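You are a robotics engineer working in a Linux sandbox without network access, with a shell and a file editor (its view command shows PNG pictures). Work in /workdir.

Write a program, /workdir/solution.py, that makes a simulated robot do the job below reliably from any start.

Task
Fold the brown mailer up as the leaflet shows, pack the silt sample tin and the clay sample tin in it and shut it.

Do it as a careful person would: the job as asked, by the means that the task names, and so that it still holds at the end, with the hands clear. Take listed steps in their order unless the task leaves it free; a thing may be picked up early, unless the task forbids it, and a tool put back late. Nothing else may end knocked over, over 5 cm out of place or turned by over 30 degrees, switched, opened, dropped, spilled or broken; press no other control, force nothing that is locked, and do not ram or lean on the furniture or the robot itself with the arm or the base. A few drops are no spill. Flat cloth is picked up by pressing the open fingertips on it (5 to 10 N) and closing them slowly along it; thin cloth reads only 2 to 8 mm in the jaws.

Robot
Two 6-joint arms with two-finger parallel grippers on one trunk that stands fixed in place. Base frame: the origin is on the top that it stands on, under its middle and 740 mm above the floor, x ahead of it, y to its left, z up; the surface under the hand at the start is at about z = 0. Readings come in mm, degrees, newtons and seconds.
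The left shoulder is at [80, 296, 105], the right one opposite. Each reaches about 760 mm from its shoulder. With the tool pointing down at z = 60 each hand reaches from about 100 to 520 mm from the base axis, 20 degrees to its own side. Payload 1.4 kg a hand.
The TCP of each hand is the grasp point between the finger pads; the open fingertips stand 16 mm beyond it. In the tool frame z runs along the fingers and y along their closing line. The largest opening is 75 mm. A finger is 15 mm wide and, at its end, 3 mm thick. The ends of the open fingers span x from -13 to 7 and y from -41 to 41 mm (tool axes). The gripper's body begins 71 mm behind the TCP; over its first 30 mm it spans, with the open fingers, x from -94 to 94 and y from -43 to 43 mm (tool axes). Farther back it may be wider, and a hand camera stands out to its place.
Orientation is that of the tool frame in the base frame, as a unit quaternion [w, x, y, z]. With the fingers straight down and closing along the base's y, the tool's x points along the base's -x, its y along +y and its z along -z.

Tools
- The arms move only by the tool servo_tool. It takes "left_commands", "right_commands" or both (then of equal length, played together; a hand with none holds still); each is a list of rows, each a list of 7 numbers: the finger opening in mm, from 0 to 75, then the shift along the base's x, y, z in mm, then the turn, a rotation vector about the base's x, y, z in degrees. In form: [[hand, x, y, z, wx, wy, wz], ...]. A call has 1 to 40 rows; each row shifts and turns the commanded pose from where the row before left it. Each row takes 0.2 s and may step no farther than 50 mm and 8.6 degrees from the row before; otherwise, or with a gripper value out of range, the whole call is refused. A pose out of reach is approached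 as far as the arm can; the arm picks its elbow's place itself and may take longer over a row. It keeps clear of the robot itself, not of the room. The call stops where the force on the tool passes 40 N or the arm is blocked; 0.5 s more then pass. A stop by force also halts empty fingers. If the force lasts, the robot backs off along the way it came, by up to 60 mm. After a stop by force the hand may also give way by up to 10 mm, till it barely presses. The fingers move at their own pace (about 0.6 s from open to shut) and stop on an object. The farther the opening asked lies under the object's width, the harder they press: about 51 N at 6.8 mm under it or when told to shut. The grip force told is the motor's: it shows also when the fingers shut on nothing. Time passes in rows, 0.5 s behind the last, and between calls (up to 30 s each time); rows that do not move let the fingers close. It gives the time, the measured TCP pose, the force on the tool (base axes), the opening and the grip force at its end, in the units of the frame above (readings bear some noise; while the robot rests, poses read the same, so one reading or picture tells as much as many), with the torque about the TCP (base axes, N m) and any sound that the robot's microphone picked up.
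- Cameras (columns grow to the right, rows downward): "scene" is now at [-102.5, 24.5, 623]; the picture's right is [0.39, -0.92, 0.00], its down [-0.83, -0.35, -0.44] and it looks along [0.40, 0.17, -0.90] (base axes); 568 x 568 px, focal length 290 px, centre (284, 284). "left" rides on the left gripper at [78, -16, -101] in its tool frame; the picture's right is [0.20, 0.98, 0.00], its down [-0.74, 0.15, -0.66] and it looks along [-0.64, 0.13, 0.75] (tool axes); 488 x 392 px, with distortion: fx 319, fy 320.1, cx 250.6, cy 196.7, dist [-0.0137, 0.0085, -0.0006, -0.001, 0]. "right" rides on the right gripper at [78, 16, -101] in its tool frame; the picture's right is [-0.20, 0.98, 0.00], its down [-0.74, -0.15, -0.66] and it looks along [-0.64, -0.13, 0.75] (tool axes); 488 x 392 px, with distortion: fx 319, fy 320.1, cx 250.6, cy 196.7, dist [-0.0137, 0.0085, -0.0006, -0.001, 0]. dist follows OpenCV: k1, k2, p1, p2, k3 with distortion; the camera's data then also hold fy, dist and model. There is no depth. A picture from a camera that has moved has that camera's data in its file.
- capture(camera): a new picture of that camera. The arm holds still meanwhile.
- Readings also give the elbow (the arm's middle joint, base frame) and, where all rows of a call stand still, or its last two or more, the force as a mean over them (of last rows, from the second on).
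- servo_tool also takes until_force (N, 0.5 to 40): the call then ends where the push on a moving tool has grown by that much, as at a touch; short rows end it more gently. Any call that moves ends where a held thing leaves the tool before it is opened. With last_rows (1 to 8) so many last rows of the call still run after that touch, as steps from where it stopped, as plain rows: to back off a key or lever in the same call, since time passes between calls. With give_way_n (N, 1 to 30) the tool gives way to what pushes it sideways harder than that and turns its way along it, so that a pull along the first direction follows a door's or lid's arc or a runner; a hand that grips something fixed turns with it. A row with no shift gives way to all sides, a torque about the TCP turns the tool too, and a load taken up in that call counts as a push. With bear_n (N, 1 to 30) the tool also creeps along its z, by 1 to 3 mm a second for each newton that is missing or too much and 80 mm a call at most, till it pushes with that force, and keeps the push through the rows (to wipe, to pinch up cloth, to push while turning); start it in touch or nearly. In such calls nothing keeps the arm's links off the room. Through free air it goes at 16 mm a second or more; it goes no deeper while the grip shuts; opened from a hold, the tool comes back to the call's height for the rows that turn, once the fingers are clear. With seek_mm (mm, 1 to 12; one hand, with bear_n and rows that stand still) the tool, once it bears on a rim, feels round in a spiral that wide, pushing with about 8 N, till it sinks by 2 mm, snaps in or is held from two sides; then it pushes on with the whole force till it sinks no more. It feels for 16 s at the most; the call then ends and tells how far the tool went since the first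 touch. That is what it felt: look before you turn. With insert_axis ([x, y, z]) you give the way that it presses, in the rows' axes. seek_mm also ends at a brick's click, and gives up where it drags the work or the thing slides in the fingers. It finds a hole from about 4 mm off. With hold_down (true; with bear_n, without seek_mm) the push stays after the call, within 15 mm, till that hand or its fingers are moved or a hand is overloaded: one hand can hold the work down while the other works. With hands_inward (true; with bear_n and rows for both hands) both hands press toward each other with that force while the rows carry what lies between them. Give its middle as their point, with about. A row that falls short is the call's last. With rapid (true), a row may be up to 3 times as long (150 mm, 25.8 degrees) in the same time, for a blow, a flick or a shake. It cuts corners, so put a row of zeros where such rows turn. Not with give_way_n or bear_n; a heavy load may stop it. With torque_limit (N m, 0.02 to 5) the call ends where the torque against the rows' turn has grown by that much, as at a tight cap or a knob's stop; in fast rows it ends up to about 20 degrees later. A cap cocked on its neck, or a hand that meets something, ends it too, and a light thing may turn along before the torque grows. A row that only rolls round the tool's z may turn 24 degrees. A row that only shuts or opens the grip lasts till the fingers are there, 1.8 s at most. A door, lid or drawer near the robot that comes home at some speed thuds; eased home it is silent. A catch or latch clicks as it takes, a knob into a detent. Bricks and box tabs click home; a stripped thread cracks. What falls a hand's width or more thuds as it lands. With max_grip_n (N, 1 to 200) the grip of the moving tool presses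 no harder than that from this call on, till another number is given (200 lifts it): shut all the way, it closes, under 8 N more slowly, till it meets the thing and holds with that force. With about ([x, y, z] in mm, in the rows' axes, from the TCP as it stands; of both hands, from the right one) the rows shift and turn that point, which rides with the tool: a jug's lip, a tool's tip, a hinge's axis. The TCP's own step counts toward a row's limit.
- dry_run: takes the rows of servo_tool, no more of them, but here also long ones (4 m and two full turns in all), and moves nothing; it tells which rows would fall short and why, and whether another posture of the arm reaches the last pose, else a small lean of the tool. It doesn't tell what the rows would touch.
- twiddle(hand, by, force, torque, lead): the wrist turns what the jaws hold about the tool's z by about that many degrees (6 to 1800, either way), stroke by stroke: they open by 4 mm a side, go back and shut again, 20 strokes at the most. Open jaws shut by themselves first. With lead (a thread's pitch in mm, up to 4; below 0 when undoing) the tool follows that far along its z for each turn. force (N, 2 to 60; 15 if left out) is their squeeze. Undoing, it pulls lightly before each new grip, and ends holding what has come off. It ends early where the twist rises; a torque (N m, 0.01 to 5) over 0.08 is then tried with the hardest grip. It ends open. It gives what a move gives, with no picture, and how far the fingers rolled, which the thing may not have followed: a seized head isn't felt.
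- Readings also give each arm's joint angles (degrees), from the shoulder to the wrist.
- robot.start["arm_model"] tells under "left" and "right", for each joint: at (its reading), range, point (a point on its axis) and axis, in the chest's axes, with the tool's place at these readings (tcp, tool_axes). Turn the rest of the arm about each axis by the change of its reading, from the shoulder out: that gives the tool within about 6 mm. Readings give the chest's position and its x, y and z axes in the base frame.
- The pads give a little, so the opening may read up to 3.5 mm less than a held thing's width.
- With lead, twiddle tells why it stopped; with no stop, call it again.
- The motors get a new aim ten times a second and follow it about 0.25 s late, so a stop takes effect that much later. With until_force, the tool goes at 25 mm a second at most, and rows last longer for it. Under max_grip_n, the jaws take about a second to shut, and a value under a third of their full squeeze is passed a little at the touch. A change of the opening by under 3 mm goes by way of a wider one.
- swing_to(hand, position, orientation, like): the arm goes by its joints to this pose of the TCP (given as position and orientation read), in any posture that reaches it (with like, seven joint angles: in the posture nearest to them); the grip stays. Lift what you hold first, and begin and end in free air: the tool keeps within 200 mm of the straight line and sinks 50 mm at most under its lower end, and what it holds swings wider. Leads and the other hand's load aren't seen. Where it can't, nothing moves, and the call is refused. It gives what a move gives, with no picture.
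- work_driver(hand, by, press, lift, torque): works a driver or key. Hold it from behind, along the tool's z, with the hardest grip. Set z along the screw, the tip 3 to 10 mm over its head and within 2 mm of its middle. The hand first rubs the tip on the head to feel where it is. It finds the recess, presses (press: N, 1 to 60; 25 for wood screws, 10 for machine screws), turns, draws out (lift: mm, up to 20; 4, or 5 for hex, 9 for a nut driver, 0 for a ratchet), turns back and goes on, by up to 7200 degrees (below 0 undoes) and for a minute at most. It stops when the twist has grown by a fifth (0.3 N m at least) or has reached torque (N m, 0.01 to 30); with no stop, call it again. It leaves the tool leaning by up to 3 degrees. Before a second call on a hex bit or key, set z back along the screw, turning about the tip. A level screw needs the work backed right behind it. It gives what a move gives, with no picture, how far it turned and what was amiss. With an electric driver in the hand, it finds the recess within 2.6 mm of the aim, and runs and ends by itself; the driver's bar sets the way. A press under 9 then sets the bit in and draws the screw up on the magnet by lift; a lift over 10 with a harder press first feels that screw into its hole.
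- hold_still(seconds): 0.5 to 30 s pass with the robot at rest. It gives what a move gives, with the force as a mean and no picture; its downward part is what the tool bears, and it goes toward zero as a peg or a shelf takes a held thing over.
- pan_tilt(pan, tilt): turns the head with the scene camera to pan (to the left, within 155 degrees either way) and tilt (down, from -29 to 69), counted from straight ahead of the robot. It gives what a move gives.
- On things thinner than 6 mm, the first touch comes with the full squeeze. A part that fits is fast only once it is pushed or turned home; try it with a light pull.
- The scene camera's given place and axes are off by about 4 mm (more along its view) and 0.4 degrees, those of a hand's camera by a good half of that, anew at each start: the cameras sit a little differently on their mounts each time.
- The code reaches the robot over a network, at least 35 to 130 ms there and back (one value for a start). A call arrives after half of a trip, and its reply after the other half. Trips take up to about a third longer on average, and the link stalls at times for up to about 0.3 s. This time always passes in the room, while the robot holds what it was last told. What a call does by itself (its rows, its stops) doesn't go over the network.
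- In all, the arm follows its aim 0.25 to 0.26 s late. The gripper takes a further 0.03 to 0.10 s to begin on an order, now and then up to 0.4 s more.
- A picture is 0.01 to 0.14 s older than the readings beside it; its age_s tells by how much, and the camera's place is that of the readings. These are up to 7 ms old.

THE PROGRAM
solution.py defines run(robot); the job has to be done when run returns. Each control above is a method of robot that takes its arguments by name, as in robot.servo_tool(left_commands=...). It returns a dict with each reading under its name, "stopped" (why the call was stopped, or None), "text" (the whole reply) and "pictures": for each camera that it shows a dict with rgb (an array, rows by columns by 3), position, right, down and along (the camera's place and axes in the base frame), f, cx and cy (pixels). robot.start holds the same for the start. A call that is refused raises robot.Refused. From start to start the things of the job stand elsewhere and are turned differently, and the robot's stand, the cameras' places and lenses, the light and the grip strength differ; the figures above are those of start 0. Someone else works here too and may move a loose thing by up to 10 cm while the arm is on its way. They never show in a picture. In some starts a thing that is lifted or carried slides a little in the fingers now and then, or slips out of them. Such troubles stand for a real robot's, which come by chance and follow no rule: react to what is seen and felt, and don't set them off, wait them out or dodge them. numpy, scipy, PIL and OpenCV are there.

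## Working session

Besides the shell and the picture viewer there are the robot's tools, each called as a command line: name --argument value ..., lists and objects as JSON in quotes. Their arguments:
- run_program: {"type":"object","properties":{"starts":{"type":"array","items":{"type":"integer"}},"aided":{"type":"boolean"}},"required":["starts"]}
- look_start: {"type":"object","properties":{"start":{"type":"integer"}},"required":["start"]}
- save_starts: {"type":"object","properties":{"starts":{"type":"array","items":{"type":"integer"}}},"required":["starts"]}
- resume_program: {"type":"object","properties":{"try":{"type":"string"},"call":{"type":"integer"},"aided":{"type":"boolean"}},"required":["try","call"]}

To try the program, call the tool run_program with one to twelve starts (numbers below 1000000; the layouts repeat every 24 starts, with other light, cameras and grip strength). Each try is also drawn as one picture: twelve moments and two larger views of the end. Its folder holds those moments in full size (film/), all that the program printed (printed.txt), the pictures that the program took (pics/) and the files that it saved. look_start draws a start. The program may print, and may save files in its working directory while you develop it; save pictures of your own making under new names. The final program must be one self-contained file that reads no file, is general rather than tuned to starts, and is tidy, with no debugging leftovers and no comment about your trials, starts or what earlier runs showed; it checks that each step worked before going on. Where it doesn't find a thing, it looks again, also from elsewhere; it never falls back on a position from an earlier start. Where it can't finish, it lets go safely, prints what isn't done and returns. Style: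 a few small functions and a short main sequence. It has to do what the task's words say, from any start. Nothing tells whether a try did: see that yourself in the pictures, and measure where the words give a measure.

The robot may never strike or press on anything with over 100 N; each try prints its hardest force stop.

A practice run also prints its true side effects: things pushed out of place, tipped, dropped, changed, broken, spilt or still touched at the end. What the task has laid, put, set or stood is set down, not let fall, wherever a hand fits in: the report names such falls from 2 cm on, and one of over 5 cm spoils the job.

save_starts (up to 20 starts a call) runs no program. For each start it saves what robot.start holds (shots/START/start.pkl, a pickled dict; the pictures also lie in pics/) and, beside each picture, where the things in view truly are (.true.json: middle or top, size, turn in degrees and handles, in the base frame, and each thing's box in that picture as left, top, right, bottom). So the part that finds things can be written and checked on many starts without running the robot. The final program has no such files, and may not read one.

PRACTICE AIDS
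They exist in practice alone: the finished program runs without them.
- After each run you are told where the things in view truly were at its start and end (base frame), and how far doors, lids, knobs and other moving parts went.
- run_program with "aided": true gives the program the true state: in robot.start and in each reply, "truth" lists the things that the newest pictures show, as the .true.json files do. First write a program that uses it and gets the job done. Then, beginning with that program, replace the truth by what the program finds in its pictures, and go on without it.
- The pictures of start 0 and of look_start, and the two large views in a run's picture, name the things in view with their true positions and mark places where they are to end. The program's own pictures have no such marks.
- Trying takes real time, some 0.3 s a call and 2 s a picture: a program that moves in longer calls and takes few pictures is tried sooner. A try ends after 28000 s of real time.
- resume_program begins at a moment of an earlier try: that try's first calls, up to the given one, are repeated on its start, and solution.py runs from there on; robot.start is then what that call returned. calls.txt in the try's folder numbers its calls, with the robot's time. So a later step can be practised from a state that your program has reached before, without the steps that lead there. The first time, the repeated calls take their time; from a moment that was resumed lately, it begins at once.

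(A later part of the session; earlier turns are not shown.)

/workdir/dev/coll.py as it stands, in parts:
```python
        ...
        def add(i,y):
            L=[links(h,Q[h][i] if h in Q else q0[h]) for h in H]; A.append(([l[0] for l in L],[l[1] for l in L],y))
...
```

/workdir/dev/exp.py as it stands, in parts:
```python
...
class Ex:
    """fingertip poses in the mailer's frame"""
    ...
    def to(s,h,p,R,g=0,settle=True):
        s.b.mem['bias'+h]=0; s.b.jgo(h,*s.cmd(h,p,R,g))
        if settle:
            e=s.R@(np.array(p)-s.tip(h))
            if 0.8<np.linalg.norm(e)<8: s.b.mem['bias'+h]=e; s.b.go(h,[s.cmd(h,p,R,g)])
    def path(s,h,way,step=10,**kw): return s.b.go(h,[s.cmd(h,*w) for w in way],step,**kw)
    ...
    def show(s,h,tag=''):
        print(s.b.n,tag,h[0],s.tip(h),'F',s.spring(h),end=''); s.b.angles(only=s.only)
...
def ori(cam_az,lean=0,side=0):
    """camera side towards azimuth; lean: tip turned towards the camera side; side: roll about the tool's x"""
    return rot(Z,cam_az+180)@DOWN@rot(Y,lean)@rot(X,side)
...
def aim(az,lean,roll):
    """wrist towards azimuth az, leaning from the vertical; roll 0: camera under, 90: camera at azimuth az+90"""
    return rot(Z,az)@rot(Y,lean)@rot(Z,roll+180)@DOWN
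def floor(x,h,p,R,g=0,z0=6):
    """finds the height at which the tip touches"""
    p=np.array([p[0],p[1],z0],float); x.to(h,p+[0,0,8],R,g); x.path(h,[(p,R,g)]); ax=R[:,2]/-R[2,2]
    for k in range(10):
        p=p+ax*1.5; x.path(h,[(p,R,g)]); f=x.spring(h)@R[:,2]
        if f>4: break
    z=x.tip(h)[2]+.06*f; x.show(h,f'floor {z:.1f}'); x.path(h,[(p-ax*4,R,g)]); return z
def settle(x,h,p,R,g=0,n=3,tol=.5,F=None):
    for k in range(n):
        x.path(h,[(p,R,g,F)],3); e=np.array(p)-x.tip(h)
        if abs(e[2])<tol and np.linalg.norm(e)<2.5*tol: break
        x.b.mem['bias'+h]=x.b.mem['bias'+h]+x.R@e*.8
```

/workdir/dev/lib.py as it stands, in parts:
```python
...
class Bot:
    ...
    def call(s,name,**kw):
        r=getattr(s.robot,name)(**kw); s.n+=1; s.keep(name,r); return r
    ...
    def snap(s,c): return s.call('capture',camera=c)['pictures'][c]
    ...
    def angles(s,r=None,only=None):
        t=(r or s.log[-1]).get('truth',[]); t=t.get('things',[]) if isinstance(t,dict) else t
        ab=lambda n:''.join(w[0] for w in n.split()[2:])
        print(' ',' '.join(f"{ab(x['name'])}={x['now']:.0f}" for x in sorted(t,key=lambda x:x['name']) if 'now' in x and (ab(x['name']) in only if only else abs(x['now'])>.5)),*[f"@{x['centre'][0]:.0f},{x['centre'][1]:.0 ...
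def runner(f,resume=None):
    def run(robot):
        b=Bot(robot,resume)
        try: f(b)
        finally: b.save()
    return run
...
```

```bash
cd /workdir; cat dev/kin.py; echo ------; cat dev/cal.py; echo -----; cat dev/mock.py; echo -----; cat dev/coll.py; echo ----; cat dev/flat.py; echo ----; cat dev/cam.py; echo; cat dev/mont.py
```

```text
import numpy as np
from scipy.spatial.transform import Rotation as Rot
def q2R(q): return Rot.from_quat([q[1],q[2],q[3],q[0]]).as_matrix()
def rot(axis,deg):
    a=np.asarray(axis,float); return Rot.from_rotvec(a/np.linalg.norm(a)*np.radians(deg)).as_matrix()
def unit(a):
    a=np.asarray(a,float); return a/np.linalg.norm(a)
X,Y,Z=np.eye(3)
SIDE={'left':1,'right':-1}
L1,L2,A2=264.0,252.24,13.76
L3=73.5; TOFF=np.array([44.2,0,166.5])
LO=np.array([-148,-88,2,-88,2,-118.]); HI=np.array([173,118,175,88,178,118.])
def frames(h,q):
    """q: six joint readings. returns joint points, axes, tcp, R"""
    s=SIDE[h]
    R=rot(Z,-s*q[0]); p0=np.array([60,300*s,64.]); P=[p0];A=[-s*Z]
    p=p0+R@np.array([20,0,41.]); P.append(p);A.append(R@Y)
    R1=R@rot(Y,q[1]); p=p+R1@Z*L1; P.append(p);A.append(R@Y)
    R2=R1@rot(Y,q[2]); p=p+R2@rot(Y,-A2)@Z*L2; P.append(p);A.append(R@Y)
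    R3=R2@rot(Y,q[3]); p=p+R3@Z*L3; P.append(p);A.append(-s*R3@X)
    R4=R3@rot(X,-s*(q[4]-90)); P.append(p);A.append(-s*R4@Z)
    R5=R4@rot(Z,-s*q[5])
    return np.array(P),np.array(A),p+R5@TOFF,R5
def fk(h,q): return frames(h,q)[2:]
def ik(h,p,R):
    s=SIDE[h]; W=p-R@TOFF; d=W[:2]-[60,300*s]; yaw=np.degrees(np.arctan2(d[1],d[0]))
    Rl=rot(Z,-yaw)@R; z=Rl[:,2]
    a=np.degrees(np.arcsin(np.clip(-z[1],-1,1))); pit=np.degrees(np.arctan2(z[0],z[2]))
    if pit<-45: pit+=360
    M=(rot(Y,pit)@rot(X,a)).T@Rl; roll=np.degrees(np.arctan2(M[1,0],M[0,0]))
    r=np.hypot(*d)-20-L3*np.sin(np.radians(pit)); zz=W[2]-105-L3*np.cos(np.radians(pit))
    D=np.hypot(r,zz); c=(D*D-L1*L1-L2*L2)/(2*L1*L2)
    e=np.arccos(np.clip(c,-1,1))
    sh=np.degrees(np.arctan2(r,zz)-np.arctan2(L2*np.sin(e),L1+L2*np.cos(e)))
    el=np.degrees(e)+A2
    q=np.array([-s*yaw,sh,el,pit-sh-el,90-s*a,-s*roll])
    m=min((q-LO).min(),(HI-q).min())
    if c>0.97: m=min(m,(0.97-c)*100)
    return q,m
def six(j): j=np.array(j,float); return j[[0,1,3,4,5,6]]
def tool(z,x):
    z=unit(z); x=np.asarray(x,float); x=unit(x-z*(x@z)); return np.column_stack([x,np.cross(z,x),z])
CAMP={'left':np.array([78,-16,-101.]),'right':np.array([78,16,-101.])}
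------
from flat import *
def grav(h,q):
    P,A,p,R=frames(h,q)
    M=[((P[1]+P[2])/2,1.4,1),((P[2]+P[3])/2,1.0,2),((P[3]+P[4])/2,.45,3),(P[4]+R[:,2]*20,.4,4),(P[4]+R[:,2]*90+R[:,0]*10,.7,5)]
    return np.array([sum(np.cross(c-P[j],-Z*m*9.81e-3)@A[j] for c,m,k in M if k>=j) for j in range(6)])
def true_tool(h,p,R,th):
    q=ik(h,p,R)[0]; p0,R0=fk(h,q+th[:6]+np.r_[0,th[17:21],0]*grav(h,q)); B=Rv(np.r_[th[15:17],0]); o=np.array([60,300*SIDE[h],0])
    return o+th[12:15]+B@(p0-o),B@R0
def true_cam(h,c,p,R,th):
    pt,Rt=true_tool(h,p,R,th); d=dict(c); d['position']=pt+Rt@(R.T@(np.array(c['position'])-p)+th[6:9]); T=Rt@Rv(th[9:12])@R.T
    for k in('right','down','along'): d[k]=T@c[k]
    return d,T
def read_for(h,p,R,th):
    a,A=p,R
    for _ in range(4):
        t,T=true_tool(h,a,A,th); a=a+p-t; A=R@T.T@A
    return a,A
if __name__=='__main__':
    D=pickle.load(open('/tmp/D.pkl','rb')); TH={}
    for h in H:
        E=[d for d in D if d['h']==h and d['n']>60 and d['st']==18]
        def f(th):
            o=[]
            for d in E:
                c,T=true_cam(h,d['c'],*epose(d,h),th); o.append(np.linalg.cholesky(np.linalg.inv(d['cov'])).T@(np.r_[c['position']-d['c']['position'],rv(T)]-d['x']))
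            return np.r_[np.concatenate(o)/4,(th-np.r_[np.zeros(17),.1,.1,.6,.6])/np.r_[[3]*6,[2]*3,[.3]*3,[8]*3,1,1,.1,.1,.3,.5]]
        TH[h]=least_squares(f,np.zeros(21),method='lm').x; print(TH[h])
    pickle.dump(TH,open('/workdir/dev/th18.pkl','wb'))
-----
import sys,runpy,os
sys.path.insert(0,'/workdir/dev')
from coll import *
def hull(h,g):
    s=SIDE[h]; P=[(x,y*(g/2+t),z) for y in(1,-1) for x,t,z in((-28,7,-11),(7,7,-11),(-55,22,-50),(7,25,-52))]
    return np.array(P+[(x,y,z) for x in(-94,7) for y in(-43,43) for z in(-62,-80)]+[(86+a,-18*s+b,-110+c) for a in(-15,15) for b in(-15,15) for c in(-15,15)])
class Mock:
    class Refused(Exception): pass
    mock=True
    def __init__(s,st,cmd=None):
        s.start=st; s.r={k:v for k,v in st.items() if k[:4] in('left','righ','cloc')}; s.p=cmd or {h:(np.array(st[h+'_position']),q2R(st[h+'_orientation'])) for h in H}; s.n=0; s.g={h:75 for h in H}; s.t=0
    def reply(s):
        s.n+=1; r=dict(s.r,text='',stopped=None,pictures={c:None for c in('scene','left','right')},clock=s.t); r['pictures']={}
        for h,(p,R) in s.p.items():
            q=Rot.from_matrix(R).as_quat(); j=ik(h,p,R)[0]; r[h+'_position']=p; r[h+'_orientation']=[q[3],*q[:3]]; r[h+'_joint angles']=np.insert(j,2,0); r[h+'_finger_gap']=s.g[h]
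        return r
    def servo_tool(s,**kw):
        rows={h:kw[h+'_commands'] for h in H if h+'_commands' in kw}; W={}
        for k in range(len(list(rows.values())[0])):
            for h,v in rows.items():
                r=np.array(v[k]); assert np.linalg.norm(r[1:4])<=50 and np.linalg.norm(r[4:])<=8.6,r; p,R=s.p[h]; s.p[h]=(p+r[1:4],Rv(r[4:])@R); s.g[h]=r[0]
            I={h:ik(h,*s.p[h]) for h in H}; G=gaps({h:I[h][0] for h in H}); s.t+=.2
            for h in H: G['joint '+h]=I[h][1]+5; G['table '+h]=(s.p[h][0]+hull(h,s.g[h])@s.p[h][1].T)[:,2].min()+8
            for a,v in G.items():
                if v<8 and v<W.get(a,(99,))[0]: W[a]=(round(float(v),1),k)
        s.t+=.6
        if W: print('  MOCK call',s.n+1,W)
        return s.reply()
    def capture(s,camera): r=s.reply(); r['pictures']={camera:{}}; return r
    def __getattr__(s,n): return lambda **kw:s.reply()
if __name__=='__main__':
    os.chdir('/tmp'); import json,io,contextlib
    if len(sys.argv)>2:
        e=[e for e in pickle.load(open(f'/workdir/runs/{sys.argv[1]}/log.pkl','rb')) if e['n']==int(sys.argv[2])][-1]
        m=Mock({**e['state'],'clock':0,'truth':list(e['known'].values())},dict(e['cmd'])); m.n=e['n']
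    else:
        st=pickle.load(open(f'/workdir/shots/{sys.argv[1]}/start.pkl','rb')); st['truth']=json.load(open(f'/workdir/shots/{sys.argv[1]}/pics/000_scene.true.json'))['things']; m=Mock(st)
    f=io.StringIO()
    try:
        with contextlib.redirect_stdout(f): runpy.run_path('/workdir/solution.py')['run'](m)
    finally: print('\n'.join(l for l in f.getvalue().split('\n') if 'MOCK' in l or 'unreach' in l),'\nmock time',round(m.t),'calls',m.n)
-----
from lib import *
def links(h,q):
    s=SIDE[h]; R=rot(Z,-s*q[0]); p=np.array([60,300*s,105.])+R@[20,0,0]; R1=R@rot(Y,q[1]); p2=p+R1@Z*L1; R2=R1@rot(Y,q[2]); p3=p2+R2@rot(Y,-A2)@Z*L2
    R3=R2@rot(Y,q[3]); p4=p3+R3@Z*L3; R4=R3@rot(X,-s*(q[4]-90)); R5=R4@rot(Z,-s*q[5]); M=np.diag([1,s,1.])
    return np.array([[60,300*s,0],p,p,p2,p3,p4,p4+R5@TOFF]),np.array([M,R@M,R1@M,R2@M,R3@M,R4@M,R5@M])
S0=[(0,0,0,20,45),(0,0,-60,-10,35),(0,0,60,-10,35),(0,0,0,55,40),(1,0,0,0,50)]+[(2,0,0,z,36) for z in (50,100,150,200)]+[(2,0,0,264,50),(3,-50,0,10,42)]+[(3,-60,0,z,33) for z in (60,110,160,205)]+[(4,0,0,0,42),(4,-20,0,35,35),(4,-65,0,73,35),(4,-40,0,73,35),(5,0,0,0,35),(5,0,0,35,32)]+[(6,-44,0,-100,33),(6,-75,20,-68,24),(6,-75,-20,-68,24),(6,-15,20,-68,24),(6,-15,-20,-68,24),(6,-45,0,-45,22),(6,-15,0,-38,22),(6,-12,0,-12,15),(6,0,0,8,8),(6,86,-18,-110,22),(6,45,-12,-108,10),(6,10,-8,-108,10)]
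S0=np.array(S0,float); LK=S0[:,0].astype(int)
MAST=np.array([(0,0,25,42)]+[(-z*.2,0,z,27) for z in range(70,600,40)],float)
OWN=np.array([[a>=4 and b<=2 for b in LK] for a in LK]); MOV=LK>=2
def spheres(h,q,S):
    P,R=links(h,q); return P[LK]+np.einsum('nij,nj->ni',R[LK],S[:,:3])
try: SF,MF=pickle.load(open('/workdir/dev/coll.pkl','rb'))
except Exception: pass
def gaps(Q):
    C={h:spheres(h,q,SF) for h,q in Q.items()}; d=lambda a,ra,b,rb:np.linalg.norm(a[:,None]-b[None],axis=2)-ra[:,None]-rb[None]; r=SF[:,3]; o={}
    for h in C: o[h]=min(d(C[h],r,C[h],r)[OWN].min(),d(C[h][MOV],r[MOV],MF[:,:3],MF[:,3]).min())
    if len(C)==2: o['both']=d(C['left'],r,C['right'],r).min()
    return o
if __name__=='__main__':
    import re,glob
    from scipy.optimize import minimize
    from collections import Counter
    D=sum([pickle.load(open(f,'rb')) for f in glob.glob('/workdir/runs/*/dry.pkl')],[]); A=[];why=Counter()
    for Q,q0,t in D:
        n=len(list(Q.values())[0]); f=sorted((int(a),b) for a,b in re.findall(r'\(row (\d+): ([^;]*)',t)); k=f[0][0]-1 if f else n
        if f: why[f[0][1]]+=1
        def add(i,y):
            L=[links(h,Q[h][i] if h in Q else q0[h]) for h in H]; A.append(([l[0] for l in L],[l[1] for l in L],y))
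        if f and 'meet' in f[0][1] and k>=7: add(k,-1)
        for i in (k-1,k-3):
            if i>=6: add(i,1)
    print(why); P=np.array([a[0] for a in A])[:,:,LK]; R=np.array([a[1] for a in A])[:,:,LK]; y=np.array([a[2] for a in A]); n=len(LK); m=len(MAST)
    I,J=np.nonzero(OWN); mi,mj=np.nonzero(np.outer(MOV,np.ones(m))); bi,bj=np.nonzero(np.outer(LK>=2,LK>=0))
    I,J=np.r_[I,I+n,mi,mi+n,bi],np.r_[J,J+n,mj+2*n,mj+2*n,bj+n]
    x0=np.r_[S0[:,1:].ravel(),MAST.ravel()]; N=np.arange(len(y))
    def world(x):
        S=x[:4*n].reshape(n,4); M=x[4*n:].reshape(m,4); C=(P+np.einsum('ahnij,nj->ahni',R,S[:,:3])).reshape(len(y),2*n,3)
        return np.concatenate([C,np.broadcast_to(M[:,:3],(len(y),m,3))],1),np.r_[S[:,3],S[:,3],M[:,3]]
    x=x0.copy()
    for rnd in range(4):
        C,r=world(x); K=np.array([np.argsort(np.linalg.norm(c[I]-c[J],axis=1)-r[I]-r[J])[:14] for c in C]); i,j=I[K],J[K]
        def f(x):
            C,r=world(x); v=C[N[:,None],i]-C[N[:,None],j]; L=np.linalg.norm(v,axis=2); d=L-r[i]-r[j]; w=np.exp(-(d-d.min(1)[:,None])/1.); g=d.min(1)-np.log(w.sum(1)); w/=w.sum(1)[:,None]
            z=-y*g/2.5; wt=np.where(y<0,2,1); l=np.logaddexp(0,z); dg=wt*-y/2.5/(1+np.exp(-z))/(1+l/3); G=np.zeros_like(C); gr=np.zeros(len(r)); u=(dg[:,None]*w)
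            np.add.at(G,(N[:,None],i),u[...,None]*v/L[...,None]); np.add.at(G,(N[:,None],j),-u[...,None]*v/L[...,None]); np.add.at(gr,i,-u); np.add.at(gr,j,-u)
            gS=np.c_[np.einsum('ahnij,ahni->nj',R,G[:,:2*n].reshape(-1,2,n,3)),gr[:n]+gr[n:2*n]]; gM=np.c_[G[:,2*n:].sum(0),gr[2*n:]]; f.g=g
            return (wt*3*np.log1p(l/3)).sum()+((x-x0)**2).sum()/200,np.r_[gS.ravel(),gM.ravel()]+(x-x0)/100
        x=minimize(f,x,jac=True,method='L-BFGS-B',options=dict(maxiter=120)).x; f(x)
        print('hit',np.percentile(f.g[y<0],[50,90,97,100]),'free',np.percentile(f.g[y>0],[0,1,3,10]))
    S=x[:4*n].reshape(n,4); M=x[4*n:].reshape(m,4); pickle.dump((S,M),open('/workdir/dev/coll.pkl','wb')); print(np.c_[LK,S].round().astype(int).tolist(),M.round().astype(int).tolist())
----
from cam import *
from scipy.optimize import least_squares
from scipy.ndimage import map_coordinates
HALF=[(0,-97.5),(7,-101),(10.5,-108.5),(85,-108.5),(85,-106.5),(109,-105),(133,-90),(133,-60),(130,-56),(85,-56),(85,-54.3),(143,-54.3),(143,-50.5),(202,-48),(202,48),(143,50.5),(143,54.3),(85,54.3),(85,56),(130,56),(133,60),(133,90),(109,105),(85,106.5),(77,109.5),(85,112),(95,119),(108,134),(120,152),(120,186),(77,205),(77,212),(72,213),(72,236),(69,250),(62,258),(52,262),(0,262)]
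def outline(half): return np.array(half+[(-u,v) for u,v in half[-2:0:-1]],float)
def samples(poly,step=4):
    P=[];N=[]
    for a,b in zip(poly,np.roll(poly,-1,0)):
        L=np.linalg.norm(b-a); n=int(round(L/step))
        for k in range(n): P.append(a+(b-a)*(k+.5)/n); N.append(np.array([b[1]-a[1],a[0]-b[0]])/L)
    return np.array(P),np.array(N)
def allsamples(poly):
    P,N=samples(poly,3)
    for a in (1,-1):
        for b in (1,-1):
            q=np.array([(78,17),(78,38.5),(82.5,38.5),(82.5,17)])*[a,b]
            p,n=samples(q if a*b>0 else q[::-1],3); P=np.r_[P,p]; N=np.r_[N,n]
    return P,N
def chroma(rgb):
    f=rgb.astype(np.float32); return f[...,0]-f[...,2]
def moved(c,x):
    R=Rv(x[3:]); d=dict(c); d['position']=np.array(c['position'])+x[:3]
    for k in('right','down','along'): d[k]=R@c[k]
    return d
def fitcam(c,o,Rm,poly,mask):
    ch=cv2.GaussianBlur(chroma(c['rgb']),(0,0),.8); lvl=np.percentile(ch[mask>0],90)
    br=np.clip((ch/lvl-.45)*5,-1,1)*mask
    best=None; k=.5
    T=np.zeros((int(480*k),int(500*k)),np.float32); cv2.fillPoly(T,[np.round((poly+[250,160])*k).astype(np.int32)],1)
    T=T-.7*(cv2.dilate(T,np.ones((25,25)))-T)
    for a in range(-8,9,2):
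        R=rot(Z,a)@Rm; w=warp({**c,'rgb':br.astype(np.float32)},o+3*Z,R[:,0],R[:,1],(-290,290),(-200,360),k)
        m=cv2.matchTemplate(w,T,cv2.TM_CCORR); _,v,_,l=cv2.minMaxLoc(m)
        if best is None or v>best[0]: best=(v,a,R@np.array([l[0]/k-40,l[1]/k-40,0]))
    _,a,t=best; R=rot(Z,-a); x=np.r_[o+R@(np.array(c['position'])-o-t)-c['position'],0,0,-a]
    P,N=allsamples(poly); W=o+np.c_[P,np.full(len(P),3.)]@Rm.T; NW=np.c_[N,np.zeros(len(P))]@Rm.T; TW=np.cross(Z,NW)
    for w in (20,14,10,6,4,3):
        d=moved(c,x); uv=proj(d,W); t=proj(d,W+TW)-uv; n=np.c_[t[:,1],-t[:,0]]; n/=np.linalg.norm(n,axis=1)[:,None]
        n*=np.sign(((proj(d,W+NW)-uv)*n).sum(1))[:,None]
        s=np.arange(-w-2,w+2.01,.5); G=uv[:,None]+n[:,None]*s[None,:,None]
        v=map_coordinates(ch,[G[...,1],G[...,0]],order=1); ok=map_coordinates(mask,[G[...,1],G[...,0]],order=0).min(1)>0
        g=(v[:,:-4]-v[:,4:]); j=g[:,1:-1].argmax(1)+1; I=np.arange(len(j)); g0,g1,g2=g[I,j-1],g[I,j],g[I,j+1]
        off=s[j+2]+.5*np.clip(.5*(g0-g2)/np.minimum(g0-2*g1+g2,-1e-6),-1,1); ok&=(g1>.25*lvl)&((W-d['position'])@d['along']>30)
        tgt=(uv+n*off[:,None])[ok]; n=n[ok]; Wk=W[ok]
        f=lambda x:np.r_[((proj(moved(c,x),Wk)-tgt)*n).sum(1),x*.02]
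        r=least_squares(f,x,loss='cauchy',f_scale=max(.5,w/6)); x=r.x
    cov=np.linalg.inv(r.jac.T@r.jac)
    global LAST; LAST=(np.nonzero(ok)[0],r.fun[:-6]/np.linalg.norm(proj(d,Wk+NW[ok])-proj(d,Wk),axis=1))
    return x,ok.sum(),np.median(np.abs(r.fun[:-6])),cov
def gripmask(C,h):
    m=np.median([chroma(e['c']['rgb']) for e in C if e['cam']==h],0); m=np.percentile([chroma(e['c']['rgb']) for e in C if e['cam']==h],90,axis=0)
    return cv2.erode((m>25).astype(np.uint8),np.ones((7,7)))
----
import cv2, json, pickle, glob
from lib import *
def proj(c,P):
    P=np.atleast_2d(P)-np.array(c['position']); x=P@c['right']; y=P@c['down']; z=P@c['along']; x=x/z;y=y/z
    if 'dist' in c:
        k1,k2,p1,p2,k3=c['dist']; r=x*x+y*y; d=1+k1*r+k2*r*r+k3*r**3
        x,y=x*d+2*p1*x*y+p2*(r+2*x*x),y*d+p1*(r+2*y*y)+2*p2*x*y
    return np.column_stack([c['f']*x+c['cx'],c.get('fy',c['f'])*y+c['cy']])
def loadrun(n,st="*"):
    d=glob.glob(f'/workdir/runs/{n:03d}_start{st}')[0]; L=pickle.load(open(d+'/log.pkl','rb'))
    fs=[f for f in sorted(glob.glob(d+'/pics/*.png'),key=lambda f:int(f.split('/')[-1].split('_')[0])) if '/000_' not in f]
    caps=[e for e in L if e['name']=='capture']
    for e,f in zip(caps,fs[-len(caps):]):
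        e['cam']=list(e['cams'])[0]; e['c']=dict(e['cams'][e['cam']]); e['c']['rgb']=cv2.imread(f)[:,:,::-1].copy(); e['file']=f
    return L,caps
def epose(e,h): return np.array(e['state'][h+'_position']),q2R(e['state'][h+'_orientation'])
def warp(c,o,a,b,ar,br,k=4):
    A,B=np.meshgrid(np.arange(ar[0],ar[1],1/k),np.arange(br[0],br[1],1/k))
    P=o+A[...,None]*a+B[...,None]*b; uv=proj(c,P.reshape(-1,3)).reshape(*A.shape,2).astype(np.float32)
    return cv2.remap(c['rgb'],uv[...,0],uv[...,1],cv2.INTER_CUBIC)
def grid(im,ar,br,k,step=10,col=(0,255,255)):
    o=im.copy()
    for a in range(int(np.ceil(ar[0]/step))*step,ar[1],step):
        x=int((a-ar[0])*k); cv2.line(o,(x,0),(x,o.shape[0]),col,1)
    for a in range(int(np.ceil(br[0]/step))*step,br[1],step):
        x=int((a-br[0])*k); cv2.line(o,(0,x),(o.shape[1],x),col,1)
    o=cv2.addWeighted(o,.25,im,.75,0)
    for a in range(int(np.ceil(ar[0]/step/2))*step*2,ar[1],step*2): cv2.putText(o,str(a),(int((a-ar[0])*k),12),0,.4,(255,0,0))
    for a in range(int(np.ceil(br[0]/step/2))*step*2,br[1],step*2): cv2.putText(o,str(a),(0,int((a-br[0])*k)),0,.4,(255,0,0))
    return o
def out(im,f='/tmp/m.png'): cv2.imwrite(f,im[:,:,::-1])

import sys,glob
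from PIL import Image,ImageDraw
def mont(files,out='/tmp/m.png',cols=3,scale=1.0,flip=True,crop=None):
    ims=[]
    for f in files:
        im=Image.open(f).convert('RGB')
        if flip and ('left' in f or 'right' in f): im=im.rotate(180)
        elif crop: im=im.crop(crop)
        im=im.resize((int(im.width*scale),int(im.height*scale)),Image.LANCZOS); ImageDraw.Draw(im).text((3,3),f.split('/')[-1],fill=(255,0,0)); ims.append(im)
    w=max(i.width for i in ims);h=max(i.height for i in ims); cols=min(cols,len(ims))
    M=Image.new('RGB',(w*cols,h*((len(ims)+cols-1)//cols)))
    for k,im in enumerate(ims): M.paste(im,(w*(k%cols),h*(k//cols)))
    M.save(out)
def last(): return sorted(glob.glob('/workdir/runs/*'),key=lambda s:int(s.split('/')[-1].split('_')[0]))[-1]
if __name__=='__main__':
    import argparse
    a=argparse.ArgumentParser(); a.add_argument('-r',default=None); a.add_argument('-c',type=int,default=3); a.add_argument('-s',type=float,default=1); a.add_argument('-p',default='*'); a.add_argument('-i',default=None); a.add_argument('-k',default=None); a.add_argument('-o',default='/tmp/m.png')
    a=a.parse_args(); d=glob.glob(f'/workdir/runs/{a.r}_*')[0] if a.r else last()
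    fs=[f for f in sorted(glob.glob(f'{d}/pics/{a.p}.png')) if '/000_' not in f]
    if a.i: fs=eval(f'fs[{a.i}]') if ':' in a.i else [fs[int(k)] for k in a.i.split(',')]
    print(d,len(fs)); mont(fs,a.o,a.c,a.s,crop=eval(a.k) if a.k else None)
```

```bash
cd /workdir; ls runs/012_start18 runs/012_start18/pics runs/012_start18/film pics; cat runs/012_start18/calls.txt | head -40; cat shots/18/pics/000_scene.true.json | head -120
```

```text
pics:

runs/012_start18:
calls.txt
film
film.png
log.pkl
pics
printed.txt
solution.py

runs/012_start18/film:
00_0s.png
01_5s.png
02_5s.png
03_10s.png
04_18s.png
05_23s.png
06_23s.png
07_29s.png
08_34s.png
09_37s.png
10_37s.png
11_42s.png

runs/012_start18/pics:
000_left.json
000_left.png
000_right.json
000_right.png
000_scene.json
000_scene.png
017_scene.json
017_scene.png
032_right.json
032_right.png
033_scene.json
033_scene.png
038_right.json
038_right.png
1 1.1 s pan_tilt
2 4.5 s servo_tool
3 5.3 s servo_tool
4 6.3 s servo_tool
5 7.1 s servo_tool
6 10.5 s servo_tool
7 11.5 s servo_tool
8 12.3 s servo_tool
9 13.7 s servo_tool
10 18.2 s servo_tool
11 20.2 s servo_tool
12 21.0 s servo_tool
13 23.2 s servo_tool
14 23.3 s capture
15 25.9 s servo_tool
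16 26.7 s servo_tool
17 27.9 s servo_tool
18 28.6 s servo_tool
19 30.0 s servo_tool
20 30.8 s servo_tool
21 31.6 s servo_tool
22 32.4 s servo_tool
23 33.8 s servo_tool
24 34.6 s servo_tool
25 35.4 s servo_tool
26 37.0 s servo_tool
27 37.0 s capture
28 37.1 s capture
29 38.5 s servo_tool
30 39.5 s servo_tool
31 40.5 s servo_tool
32 41.5 s servo_tool
33 41.5 s capture
{"time_s": 0.0, "things": [{"name": "brown mailer", "centre": [149.0, 2.0, 2.0], "size": [176.0, 108.0, 3.0], "yaw": -61.0, "tilt": 0, "foot_top_z": [0.0, 3.0], "box": [240, 303, 315, 368]}, {"name": "silt sample tin", "centre": [273.0, 283.0, 12.0], "size": [47.0, 47.0, 23.0], "yaw": -64.0, "tilt": 0, "foot_top_z": [0.0, 23.0], "box": [172, 289, 190, 306]}, {"name": "brown mailer inside", "top": [152.0, 4.0, 3.0], "size": [132.0, 81.0], "yaw": -61.0}, {"name": "clay sample tin", "centre": [274.0, -199.0, 12.0], "size": [47.0, 47.0, 23.0], "yaw": -17.0, "tilt": 0, "foot_top_z": [0.0, 23.0], "box": [333, 280, 350, 297]}, {"name": "brown mailer tuck flap", "centre": [357.0, 117.0, 2.0], "handles": [[371.0, 124.0, 2.0]], "moves": "turns", "axis": [0.48, -0.88, 0.0], "pivot": [336.0, 105.0, 2.0], "now": -0.0, "shut_open": [90.0, 0.0], "box": [217, 261, 262, 289]}, {"name": "brown mailer left lid wing", "centre": [244.0, 165.0, 2.0], "handles": [[246.0, 187.0, 2.0]], "moves": "turns", "axis": [0.88, 0.48, 0.0], "pivot": [252.0, 147.0, 2.0], "now": 0.0, "shut_open": [90.0, 0.0], "box": [209, 292, 234, 317]}, {"name": "brown mailer right inner wall", "centre": [234.0, -153.0, 2.0], "handles": [[243.0, -170.0, 2.0]], "moves": "turns", "axis": [-0.88, -0.48, 0.0], "pivot": [221.0, -129.0, 2.0], "now": 0.0, "shut_open": [90.0, 0.0], "box": [311, 287, 345, 320]}, {"name": "brown mailer lid", "centre": [290.0, 80.0, 2.0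], "moves": "turns", "axis": [0.48, -0.88, 0.0], "pivot": [244.0, 55.0, 2.0], "now": -0.0, "shut_open": [90.0, 0.0], "box": [220, 268, 280, 316]}, {"name": "brown mailer right wall top", "centre": [220.0, -126.0, 2.0], "moves": "turns", "axis": [-0.88, -0.48, 0.0], "pivot": [218.0, -123.0, 2.0], "now": 0.0, "shut_open": [90.0, 0.0], "box": [309, 294, 332, 321]}, {"name": "mailer leaflet", "centre": [522.0, 22.0, 133.0], "size": [420.0, 193.0, 265.0], "yaw": -93.0, "tilt": 0, "foot_top_z": [0.0, 265.0], "box": [187, 154, 337, 256]}, {"name": "brown mailer right back ear", "centre": [271.0, -54.0, 2.0], "handles": [[277.0, -72.0, 2.0]], "moves": "turns", "axis": [-0.88, -0.48, 0.0], "pivot": [262.0, -33.0, 2.0], "now": 0.0, "shut_open": [90.0, 0.0], "box": [283, 287, 305, 303]}, {"name": "brown mailer right outer wall", "centre": [205.0, -99.0, 2.0], "moves": "turns", "axis": [-0.88, -0.48, 0.0], "pivot": [191.0, -75.0, 2.0], "now": -0.0, "shut_open": [90.0, 0.0], "box": [294, 294, 331, 332]}, {"name": "brown mailer left back ear", "centre": [167.0, 136.0, 2.0], "handles": [[155.0, 150.0, 2.0]], "moves": "turns", "axis": [0.88, 0.48, 0.0], "pivot": [180.0, 116.0, 2.0], "now": 0.0, "shut_open": [90.0, 0.0], "box": [219, 318, 240, 341]}, {"name": "brown mailer right lid wing", "centre": [338.0, -5.0, 2.0], "handles": [[356.0, -15.0, 2.0]], "moves": "turns", "axis": [-0.88, -0.48, 0.0], "pivot": [326.0, 12.0, 2.0], "now": 0.0, "shut_open": [90.0, 0.0], "box": [264, 267, 285, 291]}, {"name": "brown mailer back wall", "centre": [220.0, 42.0, 2.0], "moves": "turns", "axis": [0.48, -0.88, 0.0], "pivot": [196.0, 28.0, 2.0], "now": -0.0, "shut_open": [90.0, 0.0], "box": [232, 290, 292, 333]}, {"name": "brown mailer right front ear", "centre": [131.0, -131.0, 2.0], "handles": [[143.0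, -146.0, 2.0]], "moves": "turns", "axis": [-0.88, -0.48, 0.0], "pivot": [118.0, -112.0, 2.0], "now": -0.0, "shut_open": [90.0, 0.0], "box": [315, 325, 336, 349]}]}
```

View /workdir/start0/pics/000_scene.png

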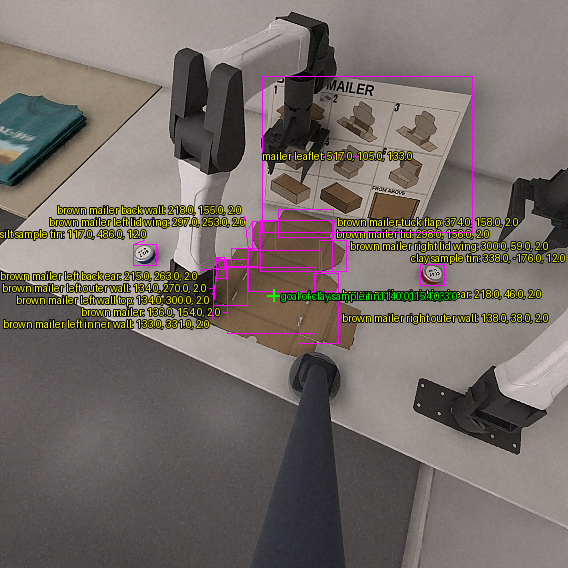

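```bash
cd /workdir; cat > solution.py <<'E'
import sys; sys.path.insert(0,'/workdir/dev')
from exp import *
def main(b):
    x=Ex(b); h='right'; R=aim(0,12,-90)
    x.to(h,[212,0,30],R); z=floor(x,h,[212,0],R); settle(x,h,[209,0,z+1.2],R); x.show(h)
    for p,l in (([205,0,1.2],12),([201,0,1.4],12),([197,0,2.5],12),([194,0,6],12),([191,0,11],12),([186,0,18],15),([175,0,25],20),([160,0,25],30),([145,0,25],35),([130,0,25],40),([115,0,25],45),([100,0,25],50),([92,0,25],50),([130,0,25],40),([200,0,25],30)):
        x.path(h,[(np.add(p,[0,0,z]),aim(-10 if l>12 else 0,l,-90))],3); x.show(h)
        if p[0] in (197,186,145,92,200): b.snap(h)
    b.snap('scene'); b.angles()
run=runner(main,('012_start18',23))
E
python3 dev/mock.py 012_start18 23
```

```text
 
mock time 38 calls 59
```

resume_program --try "012_start18" --call 23 --aided true

```text
start 18: the program crashed; ended at 52 s after 21 calls; force stops 1, the hardest at 40 N; side effects: mailer is still touched; picture: runs/013_start18/film.png
truly, at the start (base frame, mm): brown mailer middle [149.0, 2.0, 2.0], turned -61.0 degrees; silt sample tin middle [273.0, 283.0, 12.0], turned -64.0 degrees; brown mailer inside top [152.0, 4.0, 3.0], turned -61.0 degrees; clay sample tin middle [274.0, -199.0, 12.0], turned -17.0 degrees; brown mailer tuck flap middle [357.0, 117.0, 2.0], turned to -0.0 degrees (shut 90.0, open 0.0); brown mailer left lid wing middle [244.0, 165.0, 2.0], turned to 0.0 degrees (shut 90.0, open 0.0); brown mailer right inner wall middle [234.0, -153.0, 2.0], turned to 0.0 degrees (shut 90.0, open 0.0); brown mailer lid middle [290.0, 80.0, 2.0], turned to -0.0 degrees (shut 90.0, open 0.0); brown mailer right wall top middle [220.0, -126.0, 2.0], turned to 0.0 degrees (shut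 90.0, open 0.0); mailer leaflet middle [522.0, 22.0, 133.0], turned -93.0 degrees; brown mailer right back ear middle [271.0, -54.0, 2.0], turned to 0.0 degrees (shut 90.0, open 0.0); brown mailer right outer wall middle [205.0, -99.0, 2.0], turned to -0.0 degrees (shut 90.0, open 0.0); brown mailer left back ear middle [167.0, 136.0, 2.0], turned to 0.0 degrees (shut 90.0, open 0.0); brown mailer right lid wing middle [338.0, -5.0, 2.0], turned to 0.0 degrees (shut 90.0, open 0.0); brown mailer back wall middle [220.0, 42.0, 2.0], turned to -0.0 degrees (shut 90.0, open 0.0); brown mailer right front ear middle [131.0, -131.0, 2.0], turned to -0.0 degrees (shut 90.0, open 0.0)
truly, at the end (base frame, mm): brown mailer middle [139.0, 85.0, 2.0], turned -78.0 degrees; silt sample tin middle [273.0, 283.0, 12.0], turned -64.0 degrees; brown mailer inside top [143.0, 86.0, 3.0], turned -78.0 degrees; clay sample tin middle [274.0, -199.0, 12.0], turned -17.0 degrees; brown mailer right inner wall middle [176.0, -88.0, 2.0], turned to 0.8 degrees (shut 90.0, open 0.0); brown mailer back wall middle [219.0, 102.0, 2.0], turned to 0.1 degrees (shut 90.0, open 0.0); brown mailer right wall top middle [169.0, -59.0, 2.0], turned to 0.7 degrees (shut 90.0, open 0.0); brown mailer right outer wall middle [163.0, -28.0, 2.0], turned to 0.1 degrees (shut 90.0, open 0.0); brown mailer front wall middle [59.0, 68.0, 2.0], turned to 0.3 degrees (shut 90.0, open 0.0); brown mailer right back ear middle [240.0, -4.0, 2.0], turned to 0.6 degrees (shut 90.0, open 0.0); brown mailer right front ear middle [83.0, -38.0, 2.0], turned to 0.2 degrees (shut 90.0, open 0.0); brown mailer left outer wall middle [115.0, 198.0, 2.0], turned to 0.1 degrees (shut 90.0, open 0.0); brown mailer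 left back ear middle [195.0, 208.0, 2.0], turned to 0.2 degrees (shut 90.0, open 0.0); brown mailer lid middle [297.0, 119.0, 2.0], turned to -0.1 degrees (shut 90.0, open 0.0); brown mailer left front ear middle [38.0, 174.0, 2.0], turned to 0.1 degrees (shut 90.0, open 0.0); brown mailer right lid wing middle [318.0, 24.0, 2.0], turned to 0.1 degrees (shut 90.0, open 0.0)
truly, parts that move: brown mailer tuck flap turns from 90 (shut) to 0 (open) degrees: -0 at the start, -0 to 0.2 on the way, 0.2 at the end; brown mailer left lid wing turns from 90 (shut) to 0 (open) degrees: 0 at the start, 0 to 0.1 on the way, 0.1 at the end; brown mailer right inner wall turns from 90 (shut) to 0 (open) degrees: 0 at the start, 0 to 4.5 on the way, 0.8 at the end; brown mailer lid turns from 90 (shut) to 0 (open) degrees: -0 at the start, -0.1 to -0 on the way, -0.1 at the end; brown mailer right wall top turns from 90 (shut) to 0 (open) degrees: 0 at the start, 0 to 4.8 on the way, 0.7 at the end; brown mailer right back ear turns from 90 (shut) to 0 (open) degrees: 0 at the start, 0 to 0.6 on the way, 0.6 at the end; brown mailer right outer wall turns from 90 (shut) to 0 (open) degrees: -0 at the start, -0 to 3.5 on the way, 0.1 at the end; brown mailer left back ear turns from 90 (shut) to 0 (open) degrees: 0 at the start, 0 to 0.2 on the way, 0.2 at the end
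32 floor 2.3 r [211.4  -1.2   1.9] F [-1.2 -0.4 -6.1]  rwt=1 @140,71,2 -75 t0
34  r [209.3  -0.9   3. ] F [0.9 0.5 2.3]  rwt=1 @140,71,2 -75 t0
35  r [205.   -0.7   3. ] F [1.  0.5 2.5]  rwt=1 @140,71,2 -75 t0
36  r [202.5  -0.9   2.9] F [0.3 0.4 1.9]  rwt=1 @140,71,2 -75 t0
37  r [202.   -1.    2.8] F [-0.9  0.4  3.4]   @140,71,2 -75 t0
39  r [201.7  -0.8   5.3] F [-2.   0.5  3.7]  row=1 @140,71,2 -75 t0
40  r [201.3  -1.2   9.5] F [-3.   0.5  6. ]  riw=1 row=3 rwt=1 @140,71,2 -75 t0
41  r [201.3  -1.6  15.3] F [-6.  -0.4  3.6]  riw=3 row=4 rwt=3 @140,71,2 -75 t0
43  r [200.1  -2.2  17.3] F [-8.9 -0.7  9.2]  riw=4 row=3 rwt=5 @140,71,2 -75 t0
   ! 44 stopped in row 5 (left hand): the force on the tool passed its limit at 40 N (the readings are from after the stop); the commanded pose is now the measured one ['stopped in row 5 (left hand): the force on the tool passed its limit at 40 N (the readings are from after the stop); the commanded pose is now the measured one']
Traceback (most recent call last):
  File "/workdir/dev/lib.py", line 84, in run
    try: f(b)
         ~^^^
  File "solution.py", line 7, in main
    x.path(h,[(np.add(p,[0,0,z]),aim(-10 if l>12 else 0,l,-90))],3); x.show(h)
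    ~~~~~~^^^^^^^^^^^^^^^^^^^^^^^^^^^^^^^^^^^^^^^^^^^^^^^^^^^^^^^^^
  File "/workdir/dev/exp.py", line 25, in path
    def path(s,h,way,step=10,**kw): return s.b.go(h,[s.cmd(h,*w) for w in way],step,**kw)
                                           ~~~~~~^^^^^^^^^^^^^^^^^^^^^^^^^^^^^^^^^^^^^^^^
  File "/workdir/dev/lib.py", line 64, in go
    def go(s,h,way,step=25,turn=7,**kw): return s.play({h:s.line(h,way,step,turn)},**kw)
                                                ~~~~~~^^^^^^^^^^^^^^^^^^^^^^^^^^^^^^^^^^
  File "/workdir/dev/lib.py", line 54, in play
    if not kw.get('until_force'): raise RuntimeError('blocked')
                                  ^^^^^^^^^^^^^^^^^^^^^^^^^^^^^
RuntimeError: blocked
```

```bash
cd /workdir; cat > solution.py <<'E'
import sys; sys.path.insert(0,'/workdir/dev')
from exp import *
def main(b):
    x=Ex(b); h='left'; R0=ori(-90); x.only=['riw','rwt','row']
    def P(a,g,t,dz=0,F=None):
        T=rot(Y,-t); return np.array([a,0,3+3*max(0,np.sin(np.radians(t)))+dz])+T@X*g/2,T@R0,g,F
    x.to(h,*P(135,75,-3,40)[:3]); x.path(h,[P(135,75,-3,6)]); x.show(h)
    F=(0,0,-8)
    x.path(h,[P(135,75,-3,0,F)],3); x.show(h); print(b.r['left_ft_torque'])
    for g,t in ((71,-3),(67,-3),(64,-1),(61,4),(58,12),(55,24),(52,40),(49,55)):
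        x.path(h,[P(135+min(12,max(0,67-g)),g,t,0,F)],5); x.show(h,f'{g} {t} gap {b.r["left_finger_gap"]} {b.r["left_grip_force"]} {b.r["left_ft_torque"]}')
        if t in(4,55): b.snap(h)
    x.path(h,[P(147,75,55,0,F)],5); x.show(h)
    x.path(h,[P(135,75,55,40)],10); x.show(h)
    b.call('hold_still',seconds=5); b.angles(); b.snap(h)
run=runner(main)
E
python3 dev/mock.py 18
```

```text
 
mock time 0 calls 0Traceback (most recent call last):
  File "/workdir/dev/mock.py", line 40, in <module>
    with contextlib.redirect_stdout(f): runpy.run_path('/workdir/solution.py')['run'](m)
                                        ~~~~~~~~~~~~~~~~~~~~~~~~~~~~~~~~~~~~~~~~~~~~~^^^
  File "/workdir/dev/lib.py", line 84, in run
    try: f(b)
         ~^^^
  File "/workdir/solution.py", line 7, in main
    x.to(h,*P(135,75,-3,40)[:3]); x.path(h,[P(135,75,-3,6)]); x.show(h)
    ~~~~^^^^^^^^^^^^^^^^^^^^^^^^
  File "/workdir/dev/exp.py", line 21, in to
    s.b.mem['bias'+h]=0; s.b.jgo(h,*s.cmd(h,p,R,g))
                                    ~~~~~^^^^^^^^^
  File "/workdir/dev/exp.py", line 14, in cmd
    if m<0: raise RuntimeError(f'unreachable {h} {p} {q}')
            ^^^^^^^^^^^^^^^^^^^^^^^^^^^^^^^^^^^^^^^^^^^^^^
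RuntimeError: unreachable left [172.4   0.   41. ] [62.1 59.8 29.2 97.  90.6 90.1]
```

```bash
cd /workdir; cat runs/012_start18/solution.py; cat runs/012_start18/printed.txt | head -30; python3 - <<'E'
import sys; sys.path.insert(0,'dev')
from exp import *
for roll in (0,90):
  print('roll',roll)
  for z in (14,40,80,120,160,200):
    ok=[r for r in range(40,700,5) if ik('left',np.array([60+r,300,z]),rot(Z,roll)@DOWN)[1]>0]
    print(z,(ok[0],ok[-1]) if ok else None)
E
```

```text
import sys; sys.path.insert(0,'/workdir/dev')
from exp import *
def main(b):
    b.call('pan_tilt',pan=0,tilt=64)
    x=Ex(b); O={'left':aim(140,15,0),'right':aim(-25,25,0)}; P={'left':np.array([-40,140,3.]),'right':np.array([100,0,3.])}; F=[0,0,-4]
    for h in H: x.to(h,P[h]+[0,0,50],O[h],0); x.to(h,P[h]+[0,0,6],O[h],0)
    x.both({h:[(P[h],O[h],0),(P[h],O[h],0,F)] for h in H},step=4)
    for h in H: x.show(h)
    Rg=x.R.T@rot(Z,-80); og=x.R.T@(np.array([140,80,0])-x.o); G={h:og+Rg@P[h] for h in H}; C=dict(G)
    for k in range(3):
        x.both({h:[(C[h],O[h],0,F)] for h in H},step=4)
        for h in H: x.show(h); e=G[h]-x.tip(h); e[2]=0; C[h]=C[h]+e*.8*('Mock' not in str(b.robot))
    x.both({h:[(G[h],O[h],0),(G[h]+[0,0,4],O[h],0),(G[h]+[0,0,40],O[h],0)] for h in H}); b.snap('scene'); b.angles(); x.sync([140,80,-80])
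    h='right'; R=aim(10,30,-90); x.to(h,[150,0,60],R); x.to(h,[215,0,40],R)
    h='left'; R=aim(170,15,0); x.to(h,[20,20,40],R); x.to(h,[20,20,8],R); x.path(h,[([20,20,3],R),([20,20,3],R,0,[0,0,-10])],4); x.show(h)
    h='right'; R=aim(10,30,-90); x.to(h,[215,0,6],R); x.path(h,[([213,0,1.5],R),([212,0,0],R,0,[0,0,-1])],2); x.show(h); b.snap(h); b.snap('scene')
    for u in (206,203,200,197):
        x.path(h,[([u,0,0],R,0,[0,0,-1])],2); x.show(h)
    b.snap(h)
run=runner(main)
9  l [-39.5 139.9   3.8] F [ 0.3 -0.2 -6.6]   @149,2,2 -61 t0
9  r [100.4  -1.5   5.4] F [ -2.7   2.  -15.9]   @149,2,2 -61 t0
10  l [-58.6 175.    3.8] F [-1.1  0.7 -6.1]  rwt=1 @147,44,2 -69 t0
10  r [55.6  1.1  1.9] F [-13.9  -0.5 -21.1]  rwt=1 @147,44,2 -69 t0
11  l [-66.2 179.6   3.9] F [ 0.  -1.1 -6.7]  rwt=1 @141,69,2 -75 t0
11  r [26.5 -1.5  2.4] F [-13.   -0.3 -21.5]  rwt=1 @141,69,2 -75 t0
12  l [-66.3 178.7   3.7] F [ 0.5 -2.2 -5.3]  rwt=1 @140,71,2 -75 t0
12  r [23.9 -1.7  2.5] F [-13.5  -0.5 -22.6]  rwt=1 @140,71,2 -75 t0
  rwt=1 @140,71,2 -75 t0
23  l [18.7 20.2  2.5] F [  0.8   0.8 -16.6]  rwt=1 @140,71,2 -75 t0
26  r [213.   -1.6   2.3] F [-4.3 -1.2 -8.2]  rwt=1 @140,71,2 -75 t0
29  r [212.4  -2.1   1.9] F [ -9.5  -2.9 -15. ]  rwt=1 @140,71,2 -75 t0
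30  r [212.2  -2.4   1.9] F [-12.4  -3.8 -18.7]  rwt=1 @140,71,2 -75 t0
31  r [212.1  -2.8   1.6] F [-14.8  -4.6 -22.2]  rwt=1 @140,71,2 -75 t0
32  r [211.7  -4.2   0.8] F [-15.9  -4.4 -22.4]  rwt=1 @140,71,2 -75 t0
roll 0
14 (40, 465)
40 (40, 455)
80 (40, 425)
120 (55, 390)
160 (125, 320)
200 None
roll 90
14 (40, 505)
40 (40, 495)
80 (45, 470)
120 (90, 430)
160 (160, 365)
200 None
```

```bash
cd /workdir; python3 - <<'E'
s=open('solution.py').read()
s=s.replace("    x.to(h,*P(135,75,-3,40)","    b.jgo('right',[330,-330,130],DOWN)\n    x.to(h,*P(135,75,-3,40)").replace("runner(main)","runner(main,('012_start18',14))")
open('solution.py','w').write(s)
E
python3 dev/mock.py 012_start18 14
```

```text
  MOCK call 27 {'table left': (-2.9, 2)}
  MOCK call 29 {'table left': (-8.8, 0)}
  MOCK call 30 {'table left': (6.8, 0)} 
mock time 21 calls 32
```

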